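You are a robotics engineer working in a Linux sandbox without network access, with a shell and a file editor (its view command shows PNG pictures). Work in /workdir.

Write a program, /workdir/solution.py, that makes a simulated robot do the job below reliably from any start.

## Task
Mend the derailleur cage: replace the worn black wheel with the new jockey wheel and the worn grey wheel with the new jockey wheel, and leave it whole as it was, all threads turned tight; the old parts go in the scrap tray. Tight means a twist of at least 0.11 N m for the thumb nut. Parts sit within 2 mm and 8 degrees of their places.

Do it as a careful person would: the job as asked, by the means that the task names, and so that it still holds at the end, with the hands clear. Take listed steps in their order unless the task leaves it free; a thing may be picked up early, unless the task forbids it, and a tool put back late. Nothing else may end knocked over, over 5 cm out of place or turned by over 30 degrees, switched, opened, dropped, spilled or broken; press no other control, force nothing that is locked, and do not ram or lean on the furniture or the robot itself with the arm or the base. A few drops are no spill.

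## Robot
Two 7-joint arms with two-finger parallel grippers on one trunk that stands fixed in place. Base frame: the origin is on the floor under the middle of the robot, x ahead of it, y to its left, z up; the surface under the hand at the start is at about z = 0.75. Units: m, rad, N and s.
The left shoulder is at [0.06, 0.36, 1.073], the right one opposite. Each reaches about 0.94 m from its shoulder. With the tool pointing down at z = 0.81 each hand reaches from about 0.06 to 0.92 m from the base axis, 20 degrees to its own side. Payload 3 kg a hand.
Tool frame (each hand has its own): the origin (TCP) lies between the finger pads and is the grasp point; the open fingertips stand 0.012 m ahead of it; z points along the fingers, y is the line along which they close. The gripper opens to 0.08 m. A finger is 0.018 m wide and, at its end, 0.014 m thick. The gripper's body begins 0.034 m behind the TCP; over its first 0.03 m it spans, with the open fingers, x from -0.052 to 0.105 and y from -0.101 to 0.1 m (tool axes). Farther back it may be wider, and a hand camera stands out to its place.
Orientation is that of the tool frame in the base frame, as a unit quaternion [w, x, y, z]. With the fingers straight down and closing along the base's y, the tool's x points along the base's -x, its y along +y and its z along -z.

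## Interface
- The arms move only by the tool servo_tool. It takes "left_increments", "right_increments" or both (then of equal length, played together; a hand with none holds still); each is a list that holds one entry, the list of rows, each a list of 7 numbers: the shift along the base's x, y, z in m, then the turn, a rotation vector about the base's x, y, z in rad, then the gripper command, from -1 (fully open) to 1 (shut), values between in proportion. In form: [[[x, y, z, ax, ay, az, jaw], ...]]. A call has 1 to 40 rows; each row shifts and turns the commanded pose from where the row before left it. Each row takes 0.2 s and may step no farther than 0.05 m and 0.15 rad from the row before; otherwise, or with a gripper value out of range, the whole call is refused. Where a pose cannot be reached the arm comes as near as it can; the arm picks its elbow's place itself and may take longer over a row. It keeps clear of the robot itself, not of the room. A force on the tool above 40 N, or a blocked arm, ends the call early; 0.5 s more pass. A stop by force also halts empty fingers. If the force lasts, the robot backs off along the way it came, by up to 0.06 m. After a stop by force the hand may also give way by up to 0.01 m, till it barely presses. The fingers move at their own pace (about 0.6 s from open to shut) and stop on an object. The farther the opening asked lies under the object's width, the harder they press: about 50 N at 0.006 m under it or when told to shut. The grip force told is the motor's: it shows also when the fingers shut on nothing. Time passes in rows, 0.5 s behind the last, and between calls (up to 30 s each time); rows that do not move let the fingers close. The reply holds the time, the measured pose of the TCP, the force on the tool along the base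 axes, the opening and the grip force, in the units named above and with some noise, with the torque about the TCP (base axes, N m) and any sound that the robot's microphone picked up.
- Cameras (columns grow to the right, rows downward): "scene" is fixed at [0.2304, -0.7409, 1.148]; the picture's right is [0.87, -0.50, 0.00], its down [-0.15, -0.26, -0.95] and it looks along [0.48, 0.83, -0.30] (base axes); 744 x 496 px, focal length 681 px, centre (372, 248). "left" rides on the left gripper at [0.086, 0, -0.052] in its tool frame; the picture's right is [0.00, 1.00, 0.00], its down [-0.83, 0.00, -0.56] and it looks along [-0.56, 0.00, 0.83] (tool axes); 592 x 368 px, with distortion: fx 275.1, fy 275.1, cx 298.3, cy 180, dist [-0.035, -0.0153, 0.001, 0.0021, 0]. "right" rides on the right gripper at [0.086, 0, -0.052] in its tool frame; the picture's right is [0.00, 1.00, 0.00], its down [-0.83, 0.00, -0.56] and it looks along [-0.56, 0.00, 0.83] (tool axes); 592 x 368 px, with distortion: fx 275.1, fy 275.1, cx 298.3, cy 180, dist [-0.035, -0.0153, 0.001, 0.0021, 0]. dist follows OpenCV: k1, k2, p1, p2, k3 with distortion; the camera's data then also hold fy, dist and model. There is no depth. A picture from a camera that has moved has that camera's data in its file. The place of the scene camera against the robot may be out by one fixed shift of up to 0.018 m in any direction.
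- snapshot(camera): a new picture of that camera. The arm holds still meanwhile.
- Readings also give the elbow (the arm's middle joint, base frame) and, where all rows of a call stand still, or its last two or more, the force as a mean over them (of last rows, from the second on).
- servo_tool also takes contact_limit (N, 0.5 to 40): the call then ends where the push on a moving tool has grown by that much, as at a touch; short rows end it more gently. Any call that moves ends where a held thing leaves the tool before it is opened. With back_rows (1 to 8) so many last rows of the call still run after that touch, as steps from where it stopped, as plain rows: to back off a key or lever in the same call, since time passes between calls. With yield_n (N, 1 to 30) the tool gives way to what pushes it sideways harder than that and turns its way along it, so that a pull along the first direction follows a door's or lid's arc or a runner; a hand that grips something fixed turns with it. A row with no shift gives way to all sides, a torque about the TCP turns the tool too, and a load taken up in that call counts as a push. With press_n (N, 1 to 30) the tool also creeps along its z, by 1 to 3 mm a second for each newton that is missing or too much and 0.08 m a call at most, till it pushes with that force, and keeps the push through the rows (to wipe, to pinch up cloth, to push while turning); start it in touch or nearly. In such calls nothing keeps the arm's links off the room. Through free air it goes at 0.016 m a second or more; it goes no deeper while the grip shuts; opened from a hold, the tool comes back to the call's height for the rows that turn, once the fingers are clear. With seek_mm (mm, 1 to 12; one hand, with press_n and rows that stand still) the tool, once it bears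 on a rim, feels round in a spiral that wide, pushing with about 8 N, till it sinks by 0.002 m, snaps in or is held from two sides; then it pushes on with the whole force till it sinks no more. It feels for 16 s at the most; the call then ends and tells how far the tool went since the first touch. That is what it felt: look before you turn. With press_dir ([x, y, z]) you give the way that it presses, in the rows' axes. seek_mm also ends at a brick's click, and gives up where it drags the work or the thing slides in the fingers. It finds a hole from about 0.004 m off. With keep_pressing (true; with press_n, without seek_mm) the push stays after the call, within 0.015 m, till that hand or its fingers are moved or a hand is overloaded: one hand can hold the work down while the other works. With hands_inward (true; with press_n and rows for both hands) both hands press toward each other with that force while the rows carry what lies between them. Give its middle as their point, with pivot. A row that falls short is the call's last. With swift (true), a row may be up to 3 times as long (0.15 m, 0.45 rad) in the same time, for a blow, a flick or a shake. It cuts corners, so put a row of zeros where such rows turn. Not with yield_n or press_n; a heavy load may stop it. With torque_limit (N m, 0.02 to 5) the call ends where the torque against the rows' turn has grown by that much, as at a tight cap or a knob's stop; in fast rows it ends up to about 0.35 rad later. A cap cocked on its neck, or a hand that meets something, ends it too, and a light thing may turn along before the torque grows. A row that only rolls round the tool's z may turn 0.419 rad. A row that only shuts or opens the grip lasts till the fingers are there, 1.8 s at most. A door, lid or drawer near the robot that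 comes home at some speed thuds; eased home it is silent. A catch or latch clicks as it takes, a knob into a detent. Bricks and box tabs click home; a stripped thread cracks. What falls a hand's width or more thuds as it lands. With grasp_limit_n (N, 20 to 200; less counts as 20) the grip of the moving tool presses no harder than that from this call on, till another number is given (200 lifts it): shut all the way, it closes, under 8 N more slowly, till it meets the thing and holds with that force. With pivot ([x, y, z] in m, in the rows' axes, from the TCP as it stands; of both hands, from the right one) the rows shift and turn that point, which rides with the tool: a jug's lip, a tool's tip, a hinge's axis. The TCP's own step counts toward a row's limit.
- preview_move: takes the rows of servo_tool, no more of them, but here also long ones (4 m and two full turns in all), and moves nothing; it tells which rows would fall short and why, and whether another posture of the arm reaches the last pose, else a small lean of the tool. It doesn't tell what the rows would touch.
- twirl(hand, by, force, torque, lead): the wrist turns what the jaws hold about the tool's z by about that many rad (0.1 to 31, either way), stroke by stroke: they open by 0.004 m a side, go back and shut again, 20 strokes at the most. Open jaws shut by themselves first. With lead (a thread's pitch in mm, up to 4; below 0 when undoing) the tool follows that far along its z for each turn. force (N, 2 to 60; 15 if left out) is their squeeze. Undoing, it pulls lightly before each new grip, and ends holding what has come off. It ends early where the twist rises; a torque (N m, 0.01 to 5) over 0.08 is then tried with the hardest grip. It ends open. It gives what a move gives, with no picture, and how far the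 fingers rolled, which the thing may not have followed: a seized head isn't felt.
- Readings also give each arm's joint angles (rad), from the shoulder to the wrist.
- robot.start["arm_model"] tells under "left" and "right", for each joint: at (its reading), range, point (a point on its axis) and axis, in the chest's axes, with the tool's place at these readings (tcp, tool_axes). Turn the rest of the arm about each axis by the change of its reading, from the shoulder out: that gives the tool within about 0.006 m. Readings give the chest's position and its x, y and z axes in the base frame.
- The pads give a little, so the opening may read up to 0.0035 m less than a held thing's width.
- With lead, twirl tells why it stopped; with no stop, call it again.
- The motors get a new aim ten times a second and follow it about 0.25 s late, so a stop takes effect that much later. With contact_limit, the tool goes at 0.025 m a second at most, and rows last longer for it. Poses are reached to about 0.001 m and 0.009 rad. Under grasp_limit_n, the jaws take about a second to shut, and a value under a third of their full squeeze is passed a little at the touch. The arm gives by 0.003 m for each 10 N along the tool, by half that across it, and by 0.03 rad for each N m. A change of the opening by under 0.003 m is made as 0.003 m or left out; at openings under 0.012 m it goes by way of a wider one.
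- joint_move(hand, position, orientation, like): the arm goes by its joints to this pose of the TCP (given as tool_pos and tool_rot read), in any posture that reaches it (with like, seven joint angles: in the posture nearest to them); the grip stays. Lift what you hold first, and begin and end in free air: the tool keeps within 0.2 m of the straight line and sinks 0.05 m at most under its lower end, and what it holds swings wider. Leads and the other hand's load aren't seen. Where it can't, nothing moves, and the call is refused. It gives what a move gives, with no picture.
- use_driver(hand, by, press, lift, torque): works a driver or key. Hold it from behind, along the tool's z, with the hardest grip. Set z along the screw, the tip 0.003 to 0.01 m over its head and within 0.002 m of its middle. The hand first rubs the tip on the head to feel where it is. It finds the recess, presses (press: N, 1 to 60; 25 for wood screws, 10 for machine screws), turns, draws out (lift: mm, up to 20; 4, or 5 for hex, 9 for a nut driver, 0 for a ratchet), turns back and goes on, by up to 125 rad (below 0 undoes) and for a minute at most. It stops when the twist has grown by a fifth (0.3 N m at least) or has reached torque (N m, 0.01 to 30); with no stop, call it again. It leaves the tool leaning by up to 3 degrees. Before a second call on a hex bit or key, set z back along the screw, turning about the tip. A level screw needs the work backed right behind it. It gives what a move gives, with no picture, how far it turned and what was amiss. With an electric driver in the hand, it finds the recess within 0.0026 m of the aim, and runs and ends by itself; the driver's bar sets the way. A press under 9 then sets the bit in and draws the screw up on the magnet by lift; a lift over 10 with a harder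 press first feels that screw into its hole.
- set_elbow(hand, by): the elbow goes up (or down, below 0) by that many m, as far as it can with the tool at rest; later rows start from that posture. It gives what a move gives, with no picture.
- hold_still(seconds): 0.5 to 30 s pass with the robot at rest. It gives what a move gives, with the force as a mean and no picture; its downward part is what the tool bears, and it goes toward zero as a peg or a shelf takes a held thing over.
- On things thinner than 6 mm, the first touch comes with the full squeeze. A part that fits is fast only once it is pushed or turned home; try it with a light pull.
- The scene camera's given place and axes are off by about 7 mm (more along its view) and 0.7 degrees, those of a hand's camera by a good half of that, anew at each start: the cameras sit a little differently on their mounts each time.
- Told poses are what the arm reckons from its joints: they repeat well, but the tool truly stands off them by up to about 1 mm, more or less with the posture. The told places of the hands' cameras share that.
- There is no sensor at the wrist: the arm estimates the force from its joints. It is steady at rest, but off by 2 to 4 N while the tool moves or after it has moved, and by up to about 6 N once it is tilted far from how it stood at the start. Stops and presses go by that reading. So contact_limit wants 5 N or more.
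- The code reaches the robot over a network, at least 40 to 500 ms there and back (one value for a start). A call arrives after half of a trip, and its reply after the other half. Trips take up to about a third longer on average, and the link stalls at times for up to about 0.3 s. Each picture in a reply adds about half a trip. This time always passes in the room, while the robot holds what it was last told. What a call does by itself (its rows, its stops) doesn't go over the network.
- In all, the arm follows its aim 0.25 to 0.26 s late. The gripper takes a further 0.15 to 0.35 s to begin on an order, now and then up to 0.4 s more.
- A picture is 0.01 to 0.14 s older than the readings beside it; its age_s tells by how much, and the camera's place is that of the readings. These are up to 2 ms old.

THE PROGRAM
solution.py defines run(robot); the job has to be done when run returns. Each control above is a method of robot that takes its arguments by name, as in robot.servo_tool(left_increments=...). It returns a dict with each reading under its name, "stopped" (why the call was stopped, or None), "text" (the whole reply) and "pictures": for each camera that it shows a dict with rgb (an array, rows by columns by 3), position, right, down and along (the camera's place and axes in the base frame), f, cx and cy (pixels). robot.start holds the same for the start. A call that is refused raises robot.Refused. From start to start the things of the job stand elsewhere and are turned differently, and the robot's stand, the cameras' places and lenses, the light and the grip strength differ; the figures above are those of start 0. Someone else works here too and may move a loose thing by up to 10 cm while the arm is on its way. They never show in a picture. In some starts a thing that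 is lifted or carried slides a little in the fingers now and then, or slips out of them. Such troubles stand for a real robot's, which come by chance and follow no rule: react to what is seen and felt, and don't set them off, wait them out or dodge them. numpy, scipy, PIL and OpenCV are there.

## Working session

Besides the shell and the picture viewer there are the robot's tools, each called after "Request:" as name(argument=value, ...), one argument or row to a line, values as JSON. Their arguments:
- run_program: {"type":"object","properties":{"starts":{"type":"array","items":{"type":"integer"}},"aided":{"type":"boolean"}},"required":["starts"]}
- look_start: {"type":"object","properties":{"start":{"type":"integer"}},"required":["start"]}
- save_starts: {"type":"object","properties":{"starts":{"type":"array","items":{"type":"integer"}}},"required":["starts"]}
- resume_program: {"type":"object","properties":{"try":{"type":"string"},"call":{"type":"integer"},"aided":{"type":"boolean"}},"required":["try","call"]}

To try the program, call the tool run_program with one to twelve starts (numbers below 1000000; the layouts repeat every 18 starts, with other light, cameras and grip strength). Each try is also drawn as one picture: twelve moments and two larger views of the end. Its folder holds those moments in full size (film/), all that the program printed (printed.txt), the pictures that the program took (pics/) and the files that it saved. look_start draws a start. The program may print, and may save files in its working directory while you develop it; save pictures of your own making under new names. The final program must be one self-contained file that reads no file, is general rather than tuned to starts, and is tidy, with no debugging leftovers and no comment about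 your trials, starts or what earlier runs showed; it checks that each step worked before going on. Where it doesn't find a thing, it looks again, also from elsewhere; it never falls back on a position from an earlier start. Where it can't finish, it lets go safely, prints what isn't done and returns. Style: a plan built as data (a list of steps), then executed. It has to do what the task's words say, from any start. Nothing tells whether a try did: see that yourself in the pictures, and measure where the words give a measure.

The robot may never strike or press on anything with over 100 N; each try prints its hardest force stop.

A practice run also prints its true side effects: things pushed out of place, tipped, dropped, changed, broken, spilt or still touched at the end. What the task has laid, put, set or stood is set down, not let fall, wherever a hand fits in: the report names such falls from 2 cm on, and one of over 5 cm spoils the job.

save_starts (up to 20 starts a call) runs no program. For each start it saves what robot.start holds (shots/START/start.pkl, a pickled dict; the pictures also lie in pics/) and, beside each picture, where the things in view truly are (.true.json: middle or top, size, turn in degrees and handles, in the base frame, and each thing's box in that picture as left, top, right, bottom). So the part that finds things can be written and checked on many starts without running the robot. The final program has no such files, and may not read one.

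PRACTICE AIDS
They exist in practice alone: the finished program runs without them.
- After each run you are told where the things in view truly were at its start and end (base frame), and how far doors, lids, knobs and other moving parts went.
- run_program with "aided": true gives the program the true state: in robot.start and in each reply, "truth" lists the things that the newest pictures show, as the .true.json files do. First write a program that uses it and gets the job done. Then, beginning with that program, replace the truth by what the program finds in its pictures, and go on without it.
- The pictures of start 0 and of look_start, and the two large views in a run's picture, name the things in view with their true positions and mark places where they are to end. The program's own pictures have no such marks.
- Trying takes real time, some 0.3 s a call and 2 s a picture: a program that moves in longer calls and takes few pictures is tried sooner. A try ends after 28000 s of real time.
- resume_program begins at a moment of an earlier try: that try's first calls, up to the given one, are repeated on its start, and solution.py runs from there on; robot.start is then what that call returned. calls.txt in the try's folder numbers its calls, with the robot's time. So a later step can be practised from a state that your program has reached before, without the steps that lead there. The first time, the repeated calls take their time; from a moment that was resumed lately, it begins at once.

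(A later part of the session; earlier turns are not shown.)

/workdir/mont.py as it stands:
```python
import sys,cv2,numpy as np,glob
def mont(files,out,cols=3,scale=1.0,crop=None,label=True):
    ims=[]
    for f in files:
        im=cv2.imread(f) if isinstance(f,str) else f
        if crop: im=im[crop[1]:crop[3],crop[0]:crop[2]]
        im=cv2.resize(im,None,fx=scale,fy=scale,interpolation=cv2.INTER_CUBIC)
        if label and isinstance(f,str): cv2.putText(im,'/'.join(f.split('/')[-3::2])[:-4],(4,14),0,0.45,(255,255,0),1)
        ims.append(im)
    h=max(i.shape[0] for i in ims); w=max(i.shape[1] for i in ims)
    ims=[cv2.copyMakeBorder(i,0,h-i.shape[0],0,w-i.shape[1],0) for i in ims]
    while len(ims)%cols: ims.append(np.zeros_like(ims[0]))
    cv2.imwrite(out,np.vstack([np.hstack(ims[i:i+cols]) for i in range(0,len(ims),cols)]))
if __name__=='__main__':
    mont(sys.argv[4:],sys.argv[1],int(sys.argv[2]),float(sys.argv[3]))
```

View /workdir/tmp/a.png

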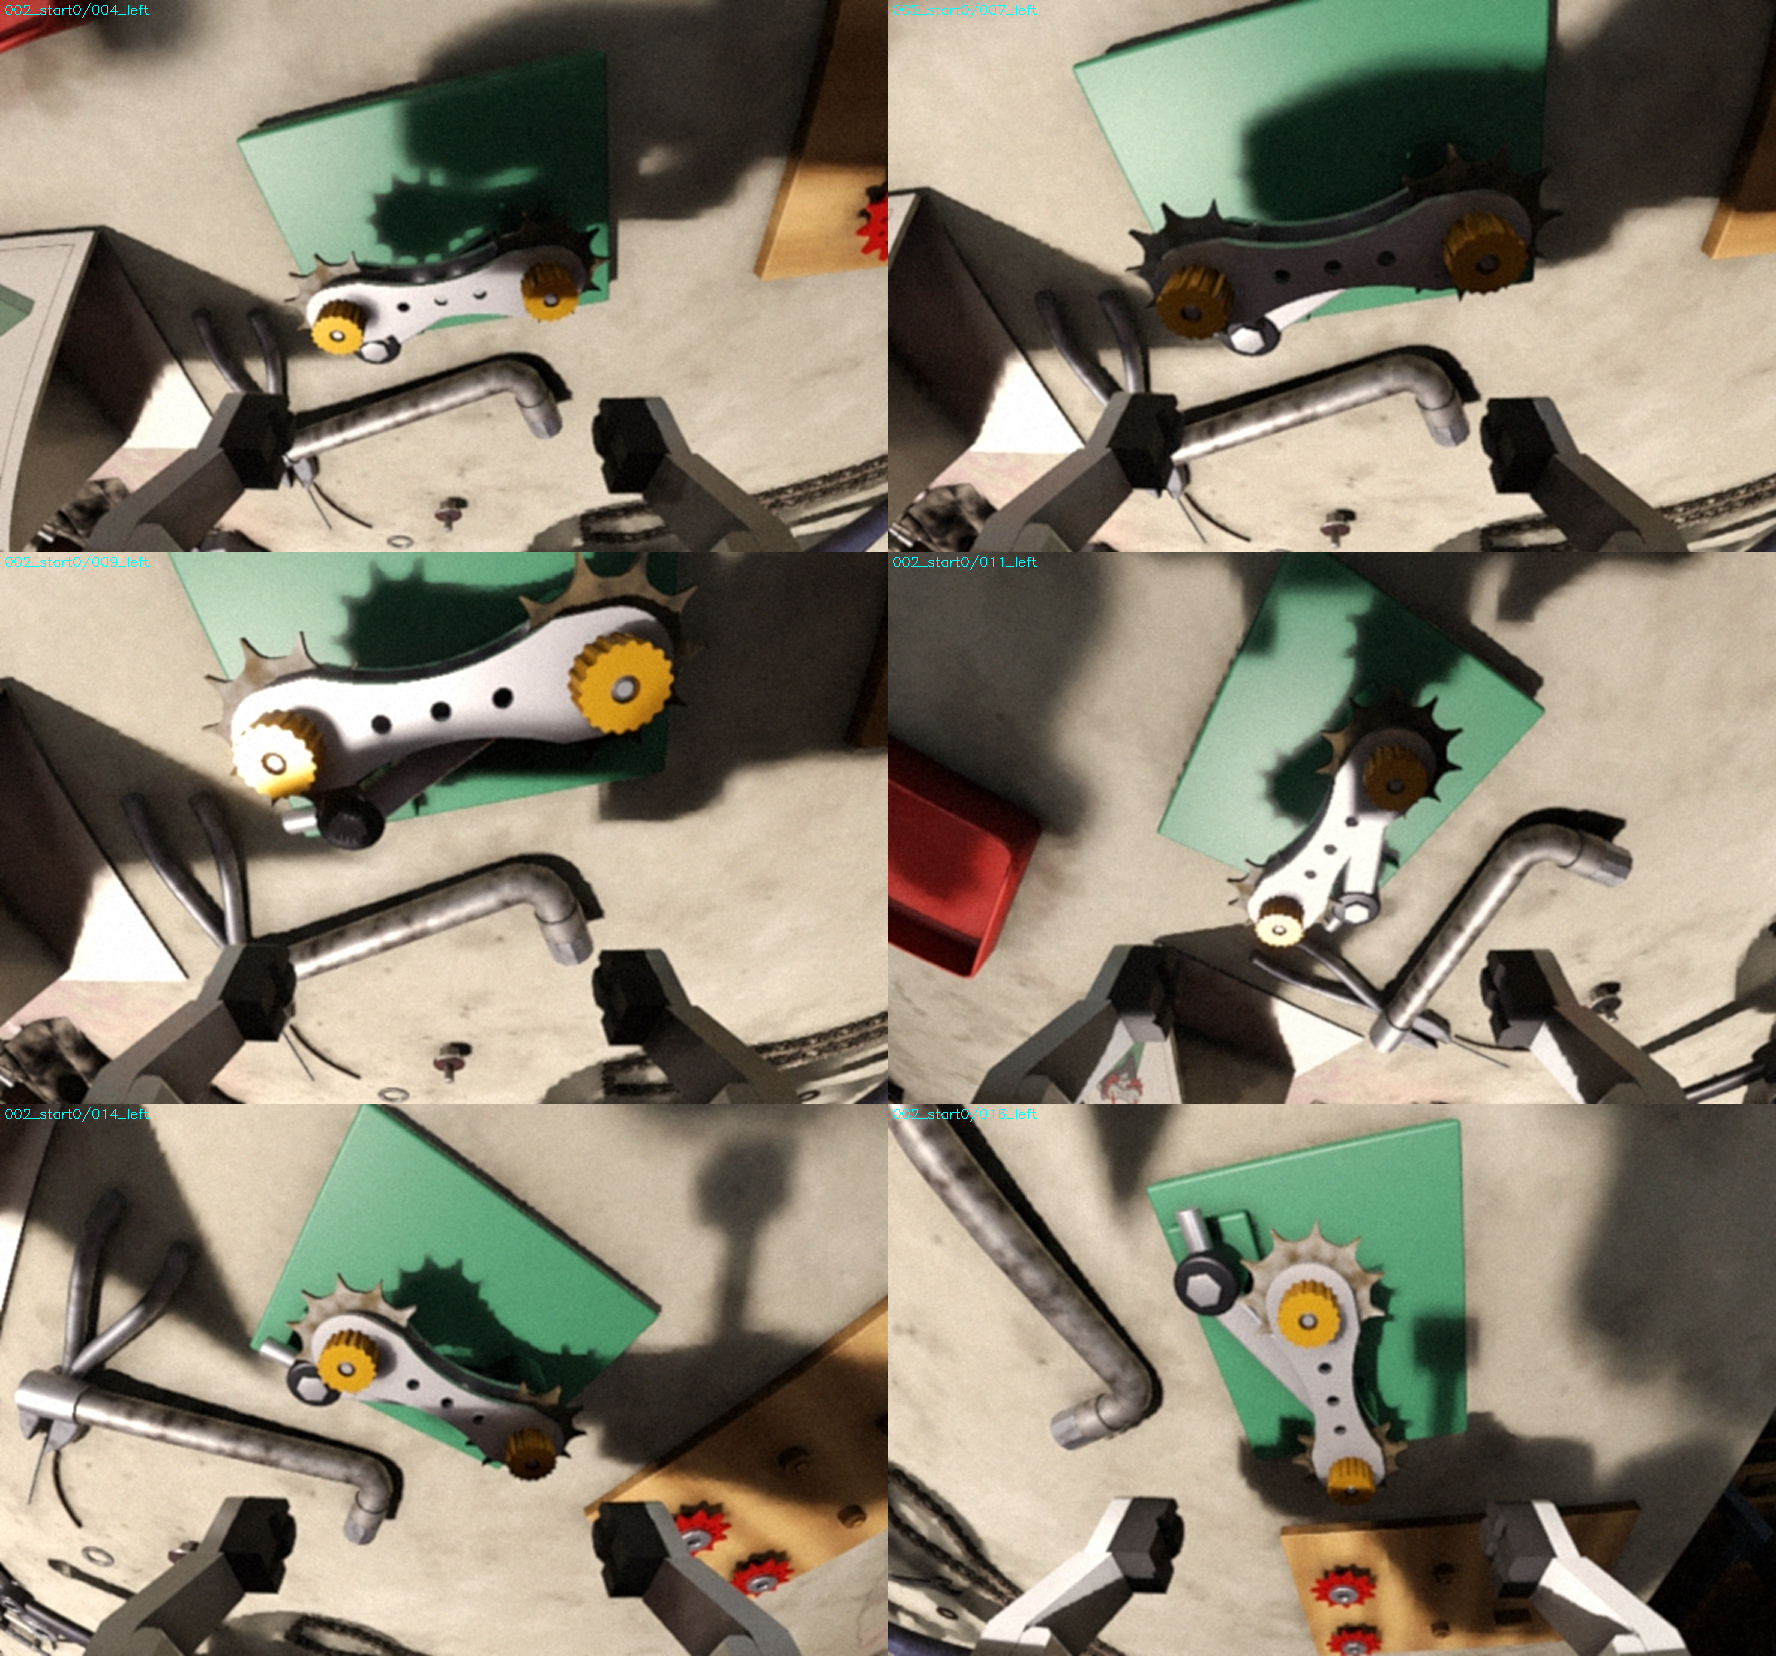

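View /workdir/tmp/b.png

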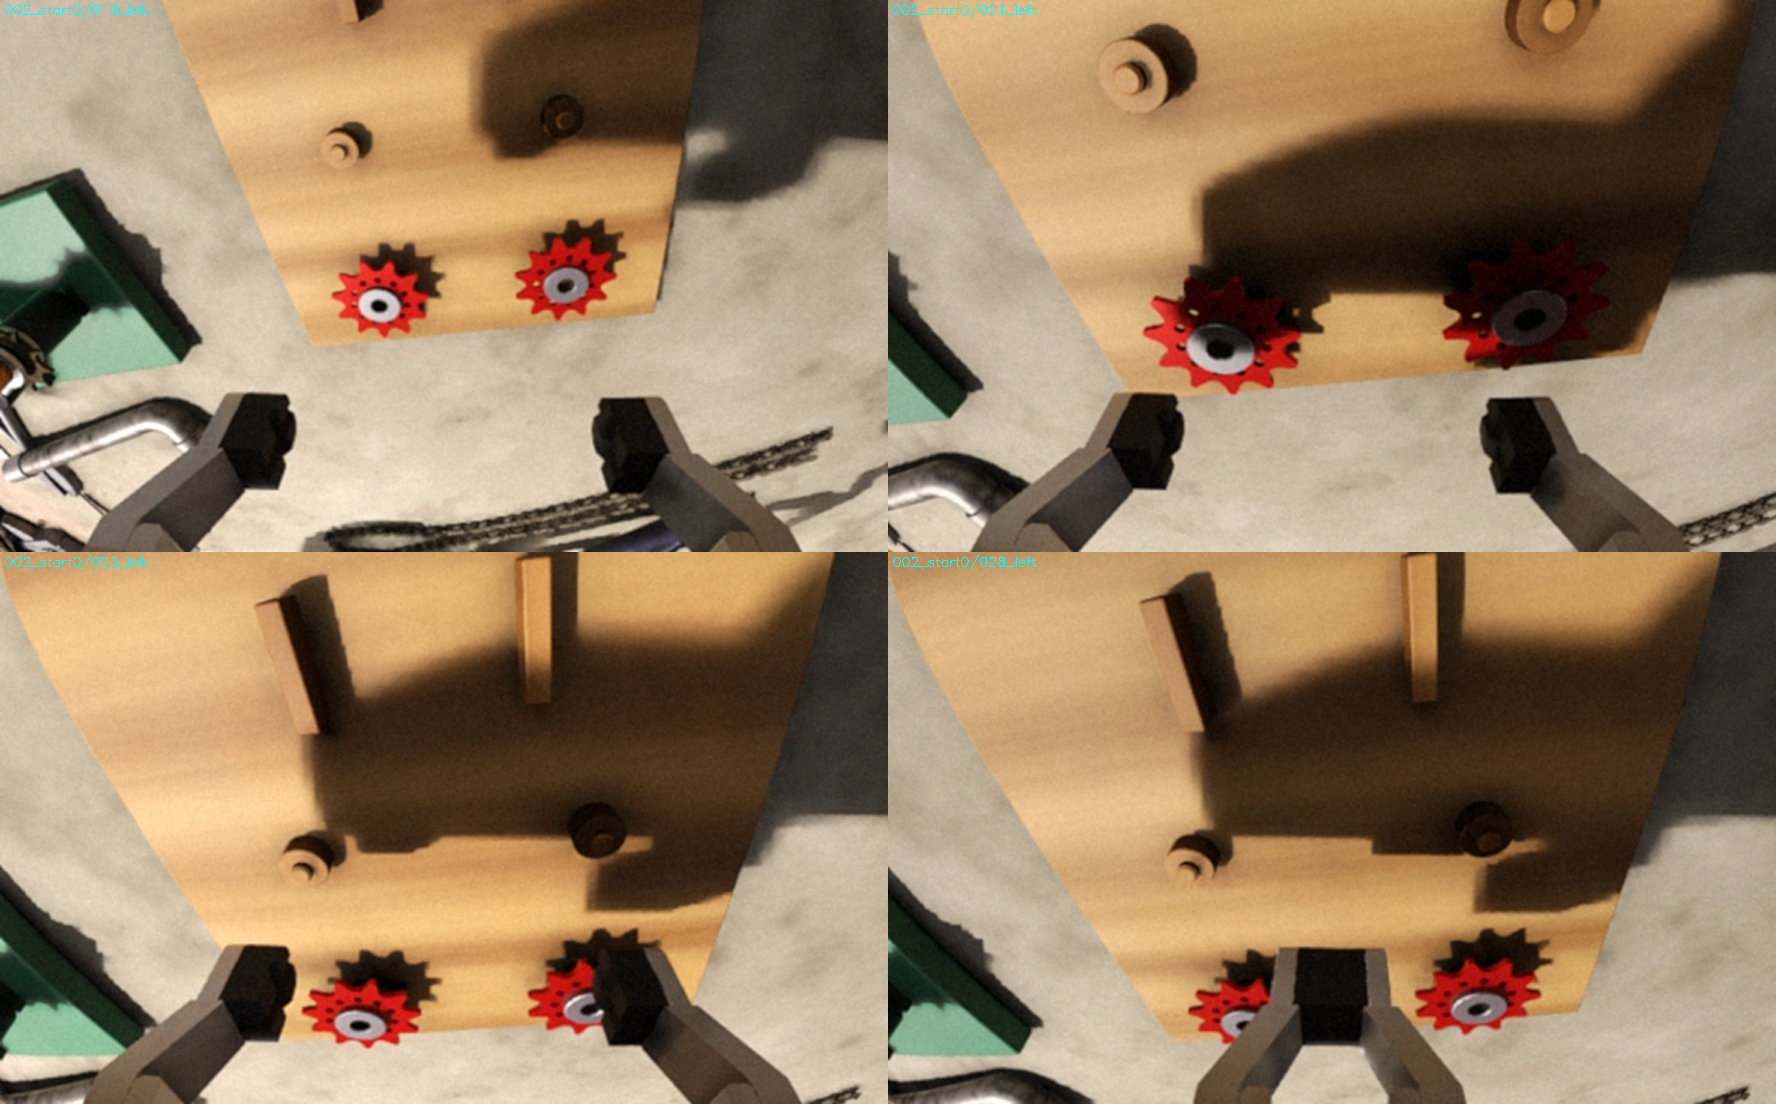

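```bash
cd /workdir && cat > xlib.py <<'EOF'
import numpy as np, time, os, pickle
from scipy.spatial.transform import Rotation as Rot
def quat_R(q): return Rot.from_quat([q[1],q[2],q[3],q[0]]).as_matrix()
DOWN=np.diag([-1.,1,-1])
def Rz(a): return Rot.from_rotvec([0,0,a]).as_matrix()
def Ry(a): return Rot.from_rotvec([0,a,0]).as_matrix()
def Rx(a): return Rot.from_rotvec([a,0,0]).as_matrix()
def jaw_of(w): return float(np.clip(1-2*w/0.08,-1,1))
class X:
    def __init__(s,robot,hand='left'):
        s.robot=robot; s.h=hand; s.r=robot.start; s.log=[]; s.truth=robot.start.get('truth',[])
        s.sync(); s.jaw=jaw_of(s.r[hand+'_gripper_width']) if s.r[hand+'_finger_force']<3 else 1.0
    def sync(s):
        s.p=s.pos(); s.R=s.rot()
    def pos(s): return np.array(s.r[s.h+'_tool_pos'])
    def rot(s): return quat_R(s.r[s.h+'_tool_rot'])
    def show(s,tag):
        r=s.r;h=s.h
        std=('time_s','left_','right_','chest ','left joints','right joints')
        extra=[l for l in r['text'].split('\n') if not l.startswith(std)]
        print(tag,'t',r['time_s'],'p',r[h+'_tool_pos'],'err',np.round((s.pos()-s.p)*1e3,1),'rerr',np.round(Rot.from_matrix(s.rot()@s.R.T).as_rotvec(),3),'F',r[h+'_force'],'T',r[h+'_wrist_torque'],'w',r[h+'_gripper_width'],r[h+'_finger_force'],'j7',r[h+'_joint angles'][6],r['stopped'],extra,flush=True)
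    def rows(s,rows,tag='rows',**k):
        s.r=s.robot.servo_tool(**{s.h+'_increments':[[[float(v) for v in r] for r in rows]]},**k)
        for r in rows:
            s.p=s.p+np.array(r[:3]); s.R=Rot.from_rotvec(r[3:6]).as_matrix()@s.R; s.jaw=r[6]
        s.show(tag); return s.r
    def move(s,p=None,R=None,w=None,step=0.03,still=0,tag='move',**k):
        p=s.p if p is None else np.array(p); R=s.R if R is None else R
        jaw=s.jaw if w is None else jaw_of(w)
        d=p-s.p; v=Rot.from_matrix(R@s.R.T).as_rotvec()
        n=int(max(1,np.ceil(np.linalg.norm(d)/step),np.ceil(np.linalg.norm(v)/0.13)))
        return s.rows([[*(d/n),*(v/n),jaw]]*n+[[0]*6+[jaw]]*still,tag=tag,**k)
    def call(s,name,**k):
        s.r=getattr(s.robot,name)(**k); s.show(name+str(k)); return s.r
    def snap(s,c=None,tag=''):
        r=s.robot.snapshot(camera=c or s.h); s.truth=r.get('truth',[])
        s.log.append(dict(tag=tag,pic=r['pictures'][c or s.h],truth=s.truth,reading={k:v for k,v in s.r.items() if k not in('truth','pictures')}))
        return r
    def T(s,name): return [t for t in s.truth if t['name']==name and 'centre' in t]
    def tell(s,*names):
        for n in names:
            for t in s.T(n): print('   TRUTH',n,t['centre'],t['yaw'],t['tilt'],t['foot_top_z'])
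    def save(s): pickle.dump(s.log,open('log.pkl','wb'))
EOF
cat > solution.py <<'EOF'
import sys; sys.path.insert(0,'/workdir')
from xlib import *
def run(robot):
    x=X(robot)
    nuts=[np.array(t['centre']) for t in x.T('thumb nut')]
    n=nuts[0]
    x.move([n[0],n[1],0.88],DOWN,w=0.04)
    x.call('hold_still',seconds=0.5)
    x.call('hold_still',seconds=1)
    x.move(); x.move()
    for i in range(4): x.move(x.p+[0.0003,0,0])
    for i in range(4): x.move(x.p+[0,0.0003,0])
    for i in range(3): x.move(x.p+[0,-0.0004,0],still=2)
    x.move([n[0],n[1],0.845],still=2); x.snap()
    x.move([n[0],n[1],0.832],step=0.005,still=2); x.snap()
    x.move(w=0.0,grasp_limit_n=20,still=3); x.snap(); x.tell('thumb nut','rear derailleur')
    for i in range(5):
        r=x.call('twirl',hand='left',by=-6.28,lead=-0.8,force=20); x.snap(); x.snap('scene'); x.tell('thumb nut','rear derailleur')
        if r['left_finger_force']>5: break
    x.save()
EOF
```

```text
(no output)
```

Request:
run_program(
  starts=[0],
  aided=true,
)

```text
start 0: the program ran to its end; ended at 207 s after 37 calls; force stops 0; side effects: none; picture: runs/003_start0/film.png
truly, at the start (base frame, m): rear derailleur middle [0.669, 0.159, 0.789], turned -77.0 degrees; new jockey wheel middle [0.641, 0.465, 0.771], turned -81.0 degrees; new jockey wheel middle [0.654, 0.374, 0.771], turned -81.0 degrees; cage plate middle [0.669, 0.159, 0.817], turned -77.0 degrees; thumb nut middle [0.661, 0.195, 0.823], turned -77.0 degrees; thumb nut middle [0.677, 0.123, 0.823], turned -77.0 degrees; worn black wheel middle [0.661, 0.194, 0.81], turned -77.0 degrees; worn grey wheel middle [0.678, 0.122, 0.81], turned -77.0 degrees; scrap tray top [0.536, -0.055, 0.754], turned -83.0 degrees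; derailleur leaflet middle [0.788, -0.223, 0.883], turned -86.0 degrees; scrap tray middle [0.536, -0.055, 0.764], turned -83.0 degrees; jockey wheel board middle [0.563, 0.408, 0.76], turned -81.0 degrees; pliers middle [0.823, 0.035, 0.755], turned -83.0 degrees; pliers handle middle [0.831, 0.039, 0.755], turned to -0.0 degrees (shut -6.0, open 32.0); box spanner middle [0.825, 0.132, 0.767], turned -66.0 degrees
truly, at the end (base frame, m): rear derailleur middle [0.669, 0.159, 0.789], turned -77.0 degrees; new jockey wheel middle [0.641, 0.465, 0.771], turned -81.0 degrees; new jockey wheel middle [0.654, 0.374, 0.771], turned -81.0 degrees; cage plate middle [0.669, 0.159, 0.817], turned -77.0 degrees; thumb nut middle [0.66, 0.195, 0.826], turned -84.0 degrees; thumb nut middle [0.677, 0.123, 0.823], turned -77.0 degrees; worn black wheel middle [0.66, 0.194, 0.81], turned -77.0 degrees; worn grey wheel middle [0.677, 0.122, 0.81], turned -77.0 degrees; scrap tray top [0.536, -0.055, 0.754], turned -83.0 degrees; box spanner middle [0.825, 0.132, 0.767], turned -66.0 degrees; pliers handle middle [0.831, 0.039, 0.755], turned to -0.0 degrees (shut -6.0, open 32.0); jockey wheel board middle [0.563, 0.408, 0.76], turned -81.0 degrees; pliers middle [0.823, 0.035, 0.755], turned -83.0 degrees; derailleur leaflet middle [0.788, -0.223, 0.883], turned -86.0 degrees; scrap tray middle [0.536, -0.055, 0.764], turned -83.0 degrees; crank bolt middle [0.954, 0.163, 0.761], turned -83.0 degrees
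truly, parts that move: pliers handle turns from -6 (shut) to 32 (open) degrees: -0 at the start, -0 to -0 on the way, -0 at the end
6] w 0.017 18.0 j7 0.335 None []
   TRUTH thumb nut [0.661, 0.195, 0.823] -77.0 0 [0.818, 0.828]
   TRUTH thumb nut [0.677, 0.123, 0.823] -77.0 0 [0.818, 0.828]
   TRUTH rear derailleur [0.669, 0.159, 0.789] -77.0 0 [0.75, 0.827]
twirl{'hand': 'left', 'by': -6.28, 'lead': -0.8, 'force': 20} t 60.3 p [0.6604, 0.1946, 0.8334] err [-0.6 -0.4  1.4] rerr [-2.000e-03 -0.000e+00  2.112e+00] F [0.0, 0.2, -0.1] T [-0.09, -0.01, -0.08] w 0.0275 0.0 j7 2.086 None ['fingers rolled: -6.283', 'strokes: 5']
   TRUTH thumb nut [0.661, 0.195, 0.823] -77.0 0 [0.818, 0.828]
   TRUTH thumb nut [0.677, 0.123, 0.823] -77.0 0 [0.818, 0.828]
   TRUTH rear derailleur [0.669, 0.159, 0.789] -77.0 0 [0.75, 0.827]
twirl{'hand': 'left', 'by': -6.28, 'lead': -0.8, 'force': 20} t 113.5 p [0.6601, 0.1945, 0.8347] err [-0.9 -0.5  2.7] rerr [-0.006 -0.002 -1.066] F [0.8, 0.4, 0.8] T [-0.1, 0.17, 0.06] w 0.027 0.0 j7 -0.71 None ['fingers rolled: -6.283', 'strokes: 5']
   TRUTH thumb nut [0.661, 0.195, 0.824] -84.0 0 [0.819, 0.829]
   TRUTH thumb nut [0.677, 0.123, 0.823] -77.0 0 [0.818, 0.828]
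   TRUTH rear derailleur [0.669, 0.159, 0.789] -77.0 0 [0.75, 0.827]
twirl{'hand': 'left', 'by': -6.28, 'lead': -0.8, 'force': 20} t 139.0 p [0.6606, 0.1944, 0.836] err [-0.4 -0.6  4. ] rerr [-0.005  0.01   2.077] F [0.8, 0.1, 0.0] T [-0.1, 0.21, 0.06] w 0.0259 0.0 j7 2.08 None ['fingers rolled: -6.283', 'strokes: 3']
   TRUTH thumb nut [0.661, 0.195, 0.825] -84.0 0 [0.82, 0.83]
   TRUTH thumb nut [0.677, 0.123, 0.823] -77.0 0 [0.818, 0.828]
   TRUTH rear derailleur [0.669, 0.159, 0.789] -77.0 0 [0.75, 0.827]
twirl{'hand': 'left', 'by': -6.28, 'lead': -0.8, 'force': 20} t 173.0 p [0.6601, 0.1943, 0.8375] err [-0.9 -0.7  5.5] rerr [-0.005  0.005  2.071] F [-0.2, -0.2, 0.4] T [-0.07, -0.01, 0.1] w 0.0259 0.1 j7 2.082 None ['fingers rolled: -6.283', 'strokes: 3']
   TRUTH thumb nut [0.66, 0.195, 0.825] -84.0 0 [0.82, 0.83]
   TRUTH thumb nut [0.677, 0.123, 0.823] -77.0 0 [0.818, 0.828]
   TRUTH rear derailleur [0.669, 0.159, 0.789] -77.0 0 [0.75, 0.827]
twirl{'hand': 'left', 'by': -6.28, 'lead': -0.8, 'force': 20} t 206.1 p [0.6601, 0.1947, 0.838] err [-0.9 -0.3  6. ] rerr [-2.000e-03  7.000e-03  2.071e+00] F [0.0, -0.5, 0.2] T [0.04, 0.07, 0.1] w 0.0259 0.1 j7 2.082 None ['fingers rolled: -6.283', 'strokes: 3']
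   TRUTH thumb nut [0.66, 0.195, 0.826] -84.0 0 [0.821, 0.831]
   TRUTH thumb nut [0.677, 0.123, 0.823] -77.0 0 [0.818, 0.828]
   TRUTH rear derailleur [0.669, 0.159, 0.789] -77.0 0 [0.75, 0.827]
```

```bash
cd /workdir && ls runs && cut -c1-260 runs/003_start0/printed.txt | head -24; ls runs/003_start0/pics | grep png
```

```text
002_start0
003_start0
move t 2.8 p [0.6606, 0.195, 0.8802] err [-0.4  0.   0.2] rerr [0.002 0.004 0.   ] F [-0.7, -0.3, 0.6] T [-0.09, -0.04, -0.01] w 0.04 0.0 j7 0.326 None []
hold_still{'seconds': 0.5} t 4.0 p [0.6603, 0.1952, 0.8804] err [-0.7  0.2  0.4] rerr [0. 0. 0.] F [0.3, -0.6, 0.5] T [0.05, 0.01, 0.11] w 0.04 0.2 j7 0.326 None []
hold_still{'seconds': 1} t 5.8 p [0.6603, 0.1952, 0.8803] err [-0.7  0.2  0.3] rerr [0. 0. 0.] F [0.3, -0.3, 0.5] T [0.03, 0.0, 0.1] w 0.04 0.1 j7 0.326 None []
move t 6.7 p [0.6603, 0.1952, 0.8803] err [-0.7  0.2  0.3] rerr [ 0.     0.    -0.002] F [0.1, -0.5, 0.5] T [0.05, -0.01, 0.11] w 0.04 0.0 j7 0.326 None []
move t 7.7 p [0.6603, 0.1951, 0.8803] err [-0.7  0.1  0.3] rerr [ 0.     0.    -0.002] F [0.1, -0.5, 0.4] T [0.05, -0.01, 0.11] w 0.04 0.0 j7 0.326 None []
move t 8.6 p [0.6603, 0.1952, 0.8803] err [-1.   0.2  0.3] rerr [0. 0. 0.] F [0.2, -0.4, 0.6] T [0.05, -0.01, 0.1] w 0.04 0.1 j7 0.326 None []
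move t 9.7 p [0.6609, 0.1949, 0.8804] err [-0.7 -0.1  0.4] rerr [0. 0. 0.] F [0.0, -0.2, 1.0] T [0.05, 0.03, 0.12] w 0.04 0.1 j7 0.326 None []
move t 10.6 p [0.6609, 0.1949, 0.8805] err [-1.  -0.1  0.5] rerr [0. 0. 0.] F [0.0, -0.2, 1.0] T [0.05, 0.02, 0.11] w 0.04 0.1 j7 0.326 None []
move t 11.6 p [0.6609, 0.1949, 0.8805] err [-1.3 -0.1  0.5] rerr [0. 0. 0.] F [0.0, -0.2, 1.0] T [0.05, 0.02, 0.11] w 0.04 0.1 j7 0.326 None []
move t 12.5 p [0.6626, 0.1954, 0.8805] err [0.4 0.1 0.5] rerr [0. 0. 0.] F [-0.8, -0.2, 1.0] T [-0.02, 0.0, 0.11] w 0.04 0.0 j7 0.325 None []
move t 13.4 p [0.6614, 0.1959, 0.8804] err [-0.8  0.3  0.4] rerr [0. 0. 0.] F [0.3, -0.7, 0.8] T [0.0, 0.02, 0.04] w 0.04 0.1 j7 0.325 None []
move t 14.3 p [0.6615, 0.1958, 0.8804] err [-0.7 -0.1  0.4] rerr [0. 0. 0.] F [0.4, -0.8, 0.9] T [0.02, 0.03, 0.04] w 0.04 0.0 j7 0.325 None []
move t 15.2 p [0.6615, 0.1958, 0.8804] err [-0.7 -0.4  0.4] rerr [0. 0. 0.] F [0.4, -0.7, 0.8] T [0.0, 0.03, 0.04] w 0.04 0.1 j7 0.325 None []
move t 16.6 p [0.6615, 0.1958, 0.8804] err [-0.7  0.   0.4] rerr [0. 0. 0.] F [0.3, -0.8, 0.8] T [0.01, 0.02, 0.04] w 0.04 0.1 j7 0.325 None []
move t 17.9 p [0.6615, 0.1958, 0.8804] err [-0.7  0.4  0.4] rerr [0. 0. 0.] F [0.1, -0.7, 0.8] T [0.0, 0.01, 0.04] w 0.04 0.1 j7 0.325 None []
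move t 19.3 p [0.6615, 0.1953, 0.8806] err [-0.7  0.3  0.6] rerr [0. 0. 0.] F [-0.5, -1.1, 0.8] T [0.14, -0.06, 0.03] w 0.04 0.0 j7 0.326 None []
move t 20.8 p [0.6606, 0.1952, 0.8456] err [-0.4  0.2  0.6] rerr [ 0.     0.    -0.002] F [0.3, -1.9, 0.8] T [0.11, 0.05, 0.13] w 0.04 0.1 j7 0.333 None []
move t 22.9 p [0.661, 0.1952, 0.8326] err [0.  0.2 0.6] rerr [0. 0. 0.] F [1.4, -1.1, 2.1] T [0.06, 0.22, 0.15] w 0.04 0.0 j7 0.337 None []
move t 26.3 p [0.6611, 0.1946, 0.8328] err [ 0.1 -0.4  0.8] rerr [ 0.    -0.002 -0.004] F [4.3, -2.6, 1.5] T [0.09, 0.14, 0.16] w 0.017 18.0 j7 0.335 None []
   TRUTH thumb nut [0.661, 0.195, 0.823] -77.0 0 [0.818, 0.828]
   TRUTH thumb nut [0.677, 0.123, 0.823] -77.0 0 [0.818, 0.828]
   TRUTH rear derailleur [0.669, 0.159, 0.789] -77.0 0 [0.75, 0.827]
twirl{'hand': 'left', 'by': -6.28, 'lead': -0.8, 'force': 20} t 60.3 p [0.6604, 0.1946, 0.8334] err [-0.6 -0.4  1.4] rerr [-2.000e-03 -0.000e+00  2.112e+00] F [0.0, 0.2, -0.1] T [-0.09, -0.01, -0.08] w 0.0275 0.0 j7 2.086 None ['fingers rolled: -6.283', 'strok
   TRUTH thumb nut [0.661, 0.195, 0.823] -77.0 0 [0.818, 0.828]
000_left.png
000_right.png
000_scene.png
021_left.png
024_left.png
026_left.png
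029_left.png
030_scene.png
033_left.png
034_scene.png
037_left.png
038_scene.png
041_left.png
042_scene.png
045_left.png
046_scene.png
```

```bash
cd /workdir && sed -i "s/print(tag,'t',r\['time_s'\]/print(tag,'rt',int(time.time()-T0),'t',r['time_s']/; s/^DOWN=/T0=time.time()\nnp.set_printoptions(suppress=True,linewidth=200)\nDOWN=/" xlib.py && cat > solution.py <<'EOF'
import sys; sys.path.insert(0,'/workdir')
from xlib import *
def run(robot):
    print('wall',time.time())
    x=X(robot)
    nuts=[np.array(t['centre']) for t in x.T('thumb nut')]
    b=x.T('jockey wheel board')[0]; bc=np.array(b['centre']); by=np.radians(b['yaw'])
    pl=x.T('cage plate')[0]
    n=nuts[0]
    x.move([n[0],n[1],0.88],DOWN,w=0.04)
    x.move([n[0],n[1],0.8315],step=0.01,still=2)
    for i in range(4):
        r=x.call('twirl',hand='left',by=-31,lead=-0.75,force=20); x.snap(); x.tell('thumb nut','rear derailleur')
        if r['left_finger_force']>5: break
    x.sync(); x.jaw=1
    x.move(x.p+[0,0,0.02],step=0.005); x.snap(); x.tell('thumb nut','rear derailleur')
    x.move(x.p+[0,0,0.02],DOWN); x.snap(); x.tell('thumb nut','rear derailleur')
    x.move(x.p+[0.05,0,-0.01]); x.snap()
    x.save()
    print('wall',time.time())
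EOF
```

```text
(no output)
```

Request:
run_program(
  starts=[0,4],
  aided=true,
)

```text
start 0: the program ran to its end; ended at 253 s after 16 calls; force stops 0; side effects: dr nut is still touched; picture: runs/004_start0/film.png
truly, at the start (base frame, m): rear derailleur middle [0.669, 0.159, 0.789], turned -77.0 degrees; new jockey wheel middle [0.641, 0.465, 0.771], turned -81.0 degrees; new jockey wheel middle [0.654, 0.374, 0.771], turned -81.0 degrees; cage plate middle [0.669, 0.159, 0.817], turned -77.0 degrees; thumb nut middle [0.661, 0.195, 0.823], turned -77.0 degrees; thumb nut middle [0.677, 0.123, 0.823], turned -77.0 degrees; worn black wheel middle [0.661, 0.194, 0.81], turned -77.0 degrees; worn grey wheel middle [0.678, 0.122, 0.81], turned -77.0 degrees; scrap tray top [0.536, -0.055, 0.754], turned -83.0 degrees; derailleur leaflet middle [0.788, -0.223, 0.883], turned -86.0 degrees; scrap tray middle [0.536, -0.055, 0.764], turned -83.0 degrees; jockey wheel board middle [0.563, 0.408, 0.76], turned -81.0 degrees; pliers middle [0.823, 0.035, 0.755], turned -83.0 degrees; pliers handle middle [0.831, 0.039, 0.755], turned to -0.0 degrees (shut -6.0, open 32.0); box spanner middle [0.825, 0.132, 0.767], turned -66.0 degrees
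truly, at the end (base frame, m): rear derailleur middle [0.668, 0.159, 0.789], turned -77.0 degrees; new jockey wheel middle [0.641, 0.465, 0.771], turned -81.0 degrees; new jockey wheel middle [0.654, 0.374, 0.771], turned -81.0 degrees; cage plate middle [0.668, 0.159, 0.817], turned -77.0 degrees; thumb nut middle [0.709, 0.194, 0.864], turned -68.0 degrees; thumb nut middle [0.677, 0.123, 0.823], turned -77.0 degrees; worn black wheel middle [0.66, 0.194, 0.81], turned -77.0 degrees; worn grey wheel middle [0.677, 0.122, 0.81], turned -77.0 degrees; scrap tray top [0.536, -0.055, 0.754], turned -83.0 degrees; box spanner middle [0.825, 0.132, 0.767], turned -66.0 degrees; pliers handle middle [0.831, 0.039, 0.755], turned to -0.0 degrees (shut -6.0, open 32.0); pliers middle [0.823, 0.035, 0.755], turned -83.0 degrees; derailleur leaflet middle [0.788, -0.223, 0.883], turned -86.0 degrees; crank bolt middle [0.954, 0.163, 0.761], turned -83.0 degrees; jockey wheel board middle [0.563, 0.408, 0.76], turned -81.0 degrees; ninth length of chain middle [0.966, 0.312, 0.754], turned to -0.0 degrees (shut -100.0, open 100.0)
truly, parts that move: pliers handle turns from -6 (shut) to 32 (open) degrees: -0 at the start, -0 to -0 on the way, -0 at the end; ninth length of chain turns from -100 (shut) to 100 (open) degrees: -0 at the start, -0 to -0 on the way, -0 at the end
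thumb nut [0.677, 0.122, 0.823] -77.0 0 [0.818, 0.828]
   TRUTH rear derailleur [0.669, 0.159, 0.789] -77.0 0 [0.75, 0.827]
twirl{'hand': 'left', 'by': -31, 'lead': -0.75, 'force': 20} rt 492 t 153.4 p [0.6598, 0.1945, 0.8352] err [-1.2 -0.5  3.7] rerr [-0.009 -0.     1.988] F [0.9, -0.3, 0.9] T [0.0, 0.14, -0.01] w 0.0262 0.0 j7 2.032 None ['fingers rolled: -16.93', 'strokes: 6']
   TRUTH thumb nut [0.66, 0.195, 0.826] 46.0 0 [0.821, 0.831]
   TRUTH thumb nut [0.677, 0.123, 0.823] -77.0 0 [0.818, 0.828]
   TRUTH rear derailleur [0.669, 0.159, 0.789] -77.0 0 [0.75, 0.827]
twirl{'hand': 'left', 'by': -31, 'lead': -0.75, 'force': 20} rt 718 t 226.8 p [0.6598, 0.1938, 0.8366] err [-1.2 -1.2  5.1] rerr [-0.007  0.005  1.997] F [-0.5, 0.0, 0.7] T [-0.01, -0.01, -0.03] w 0.0262 0.2 j7 2.058 None ['fingers rolled: -15.708', 'strokes: 6']
   TRUTH thumb nut [0.66, 0.195, 0.828] -133.0 0 [0.823, 0.833]
   TRUTH thumb nut [0.677, 0.123, 0.823] -77.0 0 [0.818, 0.828]
   TRUTH rear derailleur [0.668, 0.159, 0.789] -77.0 0 [0.75, 0.827]
twirl{'hand': 'left', 'by': -31, 'lead': -0.75, 'force': 20} rt 774 t 244.9 p [0.6593, 0.1935, 0.8422] err [-1.7 -1.5 10.7] rerr [-0.007 -0.     2.001] F [1.5, -0.3, -0.8] T [0.02, 0.13, 0.06] w 0.0162 19.8 j7 2.019 it has come off its thread and is still held ['fingers rolled: -3.142', 'strokes: 2', 'stopped: it has come off its thread and is still held']
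   TRUTH thumb nut [0.66, 0.194, 0.833] 47.0 0 [0.828, 0.838]
   TRUTH thumb nut [0.677, 0.123, 0.823] -77.0 0 [0.818, 0.828]
   TRUTH rear derailleur [0.668, 0.159, 0.789] -77.0 0 [0.75, 0.827]
move rt 781 t 246.9 p [0.6589, 0.1941, 0.862] err [-0.4  0.6 -0.2] rerr [0. 0. 0.] F [0.9, -0.6, -1.1] T [-0.11, 0.05, -0.08] w 0.0159 49.8 j7 1.99 None []
   TRUTH thumb nut [0.659, 0.194, 0.853] 47.0 0 [0.848, 0.858]
   TRUTH thumb nut [0.677, 0.123, 0.823] -77.0 0 [0.818, 0.828]
   TRUTH rear derailleur [0.668, 0.159, 0.789] -77.0 0 [0.75, 0.827]
move rt 793 t 251.2 p [0.6591, 0.1936, 0.8824] err [-0.2  0.1  0.2] rerr [-0.    -0.     0.002] F [0.6, -0.6, -0.5] T [0.01, 0.05, -0.04] w 0.0159 50.7 j7 0.19 None []
   TRUTH thumb nut [0.659, 0.194, 0.874] -68.0 0 [0.869, 0.879]
   TRUTH thumb nut [0.677, 0.123, 0.823] -77.0 0 [0.818, 0.828]
   TRUTH rear derailleur [0.668, 0.159, 0.789] -77.0 0 [0.75, 0.827]
move rt 798 t 252.8 p [0.7095, 0.1935, 0.8729] err [0.2 0.  0.7] rerr [-0.    -0.     0.002] F [1.1, 0.3, 0.3] T [-0.04, 0.09, -0.02] w 0.0159 50.0 j7 0.169 None []
wall 1798978560.1412141

start 4: the program ran to its end; ended at 206 s after 14 calls; force stops 0; side effects: dr nut is still touched; picture: runs/004_start4/film.png
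truly, at the start (base frame, m): rear derailleur middle [0.572, 0.203, 0.789], turned -113.0 degrees; new jockey wheel middle [0.616, 0.495, 0.771], turned -78.0 degrees; new jockey wheel middle [0.634, 0.404, 0.771], turned -78.0 degrees; cage plate middle [0.572, 0.203, 0.817], turned -113.0 degrees; thumb nut middle [0.586, 0.237, 0.823], turned -113.0 degrees; thumb nut middle [0.557, 0.169, 0.823], turned -113.0 degrees; worn black wheel middle [0.586, 0.237, 0.81], turned -113.0 degrees; worn grey wheel middle [0.557, 0.168, 0.81], turned -113.0 degrees; scrap tray top [0.541, -0.036, 0.754], turned -82.0 degrees; scrap tray middle [0.541, -0.036, 0.764], turned -82.0 degrees; jockey wheel board middle [0.542, 0.433, 0.76], turned -78.0 degrees; derailleur leaflet middle [0.752, -0.199, 0.883], turned -83.0 degrees
truly, at the end (base frame, m): rear derailleur middle [0.571, 0.203, 0.789], turned -113.0 degrees; new jockey wheel middle [0.616, 0.495, 0.771], turned -78.0 degrees; new jockey wheel middle [0.634, 0.404, 0.771], turned -78.0 degrees; cage plate middle [0.571, 0.203, 0.817], turned -113.0 degrees; thumb nut middle [0.637, 0.237, 0.862], turned -113.0 degrees; thumb nut middle [0.557, 0.169, 0.823], turned -113.0 degrees; worn black wheel middle [0.586, 0.237, 0.81], turned -113.0 degrees; worn grey wheel middle [0.557, 0.169, 0.81], turned -113.0 degrees; scrap tray top [0.541, -0.036, 0.754], turned -82.0 degrees; box spanner middle [0.826, 0.156, 0.767], turned -64.0 degrees; jockey wheel board middle [0.542, 0.433, 0.76], turned -78.0 degrees; pliers handle middle [0.834, 0.064, 0.755], turned to -0.0 degrees (shut -6.0, open 32.0); pliers middle [0.827, 0.059, 0.755], turned -82.0 degrees; scrap tray middle [0.541, -0.036, 0.764], turned -82.0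 degrees; crank bolt middle [0.955, 0.191, 0.761], turned -82.0 degrees; ninth length of chain middle [0.964, 0.34, 0.754], turned to -0.0 degrees (shut -100.0, open 100.0)
truly, parts that move: pliers handle turns from -6 (shut) to 32 (open) degrees: -0 at the start, -0 to -0 on the way, -0 at the end; ninth length of chain turns from -100 (shut) to 100 (open) degrees: -0 at the start, -0 to -0 on the way, -0 at the end
0.237, 0.832] err [ 0.1 -0.   0.5] rerr [-0.002  0.002 -0.   ] F [1.0, 0.9, -1.1] T [-0.06, 0.1, 0.03] w 0.04 0.2 j7 0.367 None []
twirl{'hand': 'left', 'by': -31, 'lead': -0.75, 'force': 20} rt 259 t 78.2 p [0.5853, 0.2366, 0.8337] err [-0.7 -0.4  2.2] rerr [ 0.007 -0.002  1.909] F [0.5, 0.9, -0.2] T [-0.03, 0.09, 0.06] w 0.0264 0.1 j7 2.004 None ['fingers rolled: -14.504', 'strokes: 7']
   TRUTH thumb nut [0.586, 0.237, 0.825] -3.0 0 [0.82, 0.83]
   TRUTH thumb nut [0.557, 0.169, 0.823] -113.0 0 [0.818, 0.828]
   TRUTH rear derailleur [0.572, 0.203, 0.789] -113.0 0 [0.75, 0.827]
twirl{'hand': 'left', 'by': -31, 'lead': -0.75, 'force': 20} rt 481 t 153.2 p [0.5855, 0.2364, 0.8362] err [-0.5 -0.6  4.7] rerr [0.016 0.009 1.912] F [1.4, 0.4, 1.0] T [0.14, 0.3, 0.2] w 0.0264 0.0 j7 1.995 None ['fingers rolled: -15.708', 'strokes: 6']
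   TRUTH thumb nut [0.586, 0.237, 0.827] 177.0 0 [0.822, 0.832]
   TRUTH thumb nut [0.557, 0.169, 0.823] -113.0 0 [0.818, 0.828]
   TRUTH rear derailleur [0.571, 0.203, 0.789] -113.0 0 [0.75, 0.827]
twirl{'hand': 'left', 'by': -31, 'lead': -0.75, 'force': 20} rt 628 t 198.9 p [0.5855, 0.2354, 0.8422] err [-0.5 -1.6 10.7] rerr [0.019 0.014 1.916] F [1.4, 0.0, -0.4] T [0.28, 0.11, -0.13] w 0.0164 19.3 j7 1.998 it has come off its thread and is still held ['fingers rolled: -9.425', 'strokes: 4', 'stopped: it has come off its thread and is still held']
   TRUTH thumb nut [0.585, 0.237, 0.833] -3.0 1 [0.828, 0.838]
   TRUTH thumb nut [0.557, 0.169, 0.823] -113.0 0 [0.818, 0.828]
   TRUTH rear derailleur [0.571, 0.203, 0.789] -113.0 0 [0.75, 0.827]
move rt 633 t 200.6 p [0.5854, 0.236, 0.8624] err [-0.1  0.6  0.2] rerr [0. 0. 0.] F [2.3, 0.9, 0.1] T [0.07, 0.26, -0.01] w 0.016 49.0 j7 2.016 None []
   TRUTH thumb nut [0.585, 0.237, 0.853] -3.0 1 [0.848, 0.859]
   TRUTH thumb nut [0.557, 0.169, 0.823] -113.0 0 [0.818, 0.828]
   TRUTH rear derailleur [0.571, 0.203, 0.789] -113.0 0 [0.75, 0.827]
move rt 644 t 204.3 p [0.5855, 0.2353, 0.8824] err [ 0.  -0.1  0.2] rerr [0.    0.004 0.004] F [2.3, 1.5, -0.3] T [-0.06, 0.27, -0.09] w 0.016 49.0 j7 0.23 None []
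   TRUTH thumb nut [0.587, 0.236, 0.873] -112.0 1 [0.868, 0.878]
   TRUTH thumb nut [0.557, 0.169, 0.823] -113.0 0 [0.818, 0.828]
   TRUTH rear derailleur [0.571, 0.203, 0.789] -113.0 0 [0.75, 0.827]
move rt 647 t 205.5 p [0.6358, 0.2355, 0.8719] err [ 0.3  0.1 -0.3] rerr [ 0.     0.004 -0.004] F [1.0, 0.8, -2.6] T [0.17, 0.3, 0.16] w 0.016 49.4 j7 0.197 None []
wall 1798978409.8722546
```

```bash
cd /workdir && head -8 runs/004_start0/printed.txt | cut -c1-250; ls runs/004_start0/pics | grep png; P=runs/004_start0/pics; python3 mont.py tmp/a.png 2 1.5 $(ls $P/*left.png | tail -4)
```

```text
wall 1798977760.755734
move rt 4 t 2.8 p [0.6606, 0.195, 0.8802] err [-0.4  0.   0.2] rerr [0.002 0.004 0.   ] F [-0.7, -0.3, 0.6] T [-0.09, -0.04, -0.01] w 0.04 0.0 j7 0.326 None []
move rt 7 t 4.9 p [0.6603, 0.1949, 0.8318] err [-0.7 -0.1  0.3] rerr [ 0.     0.    -0.002] F [0.6, 0.1, 1.3] T [-0.02, 0.09, -0.11] w 0.04 0.0 j7 0.337 None []
twirl{'hand': 'left', 'by': -31, 'lead': -0.75, 'force': 20} rt 259 t 79.9 p [0.66, 0.1938, 0.8333] err [-1.  -1.2  1.8] rerr [0.    0.004 0.752] F [0.2, -0.7, -0.5] T [-0.04, 0.19, 0.11] w 0.0273 0.1 j7 0.925 None ['fingers rolled: -10.996', 'stroke
   TRUTH thumb nut [0.661, 0.195, 0.823] 156.0 0 [0.818, 0.828]
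   TRUTH thumb nut [0.677, 0.122, 0.823] -77.0 0 [0.818, 0.828]
   TRUTH rear derailleur [0.669, 0.159, 0.789] -77.0 0 [0.75, 0.827]
twirl{'hand': 'left', 'by': -31, 'lead': -0.75, 'force': 20} rt 492 t 153.4 p [0.6598, 0.1945, 0.8352] err [-1.2 -0.5  3.7] rerr [-0.009 -0.     1.988] F [0.9, -0.3, 0.9] T [0.0, 0.14, -0.01] w 0.0262 0.0 j7 2.032 None ['fingers rolled: -16.93', 'str
000_left.png
000_right.png
000_scene.png
005_left.png
008_left.png
011_left.png
014_left.png
016_left.png
018_left.png
020_left.png
```

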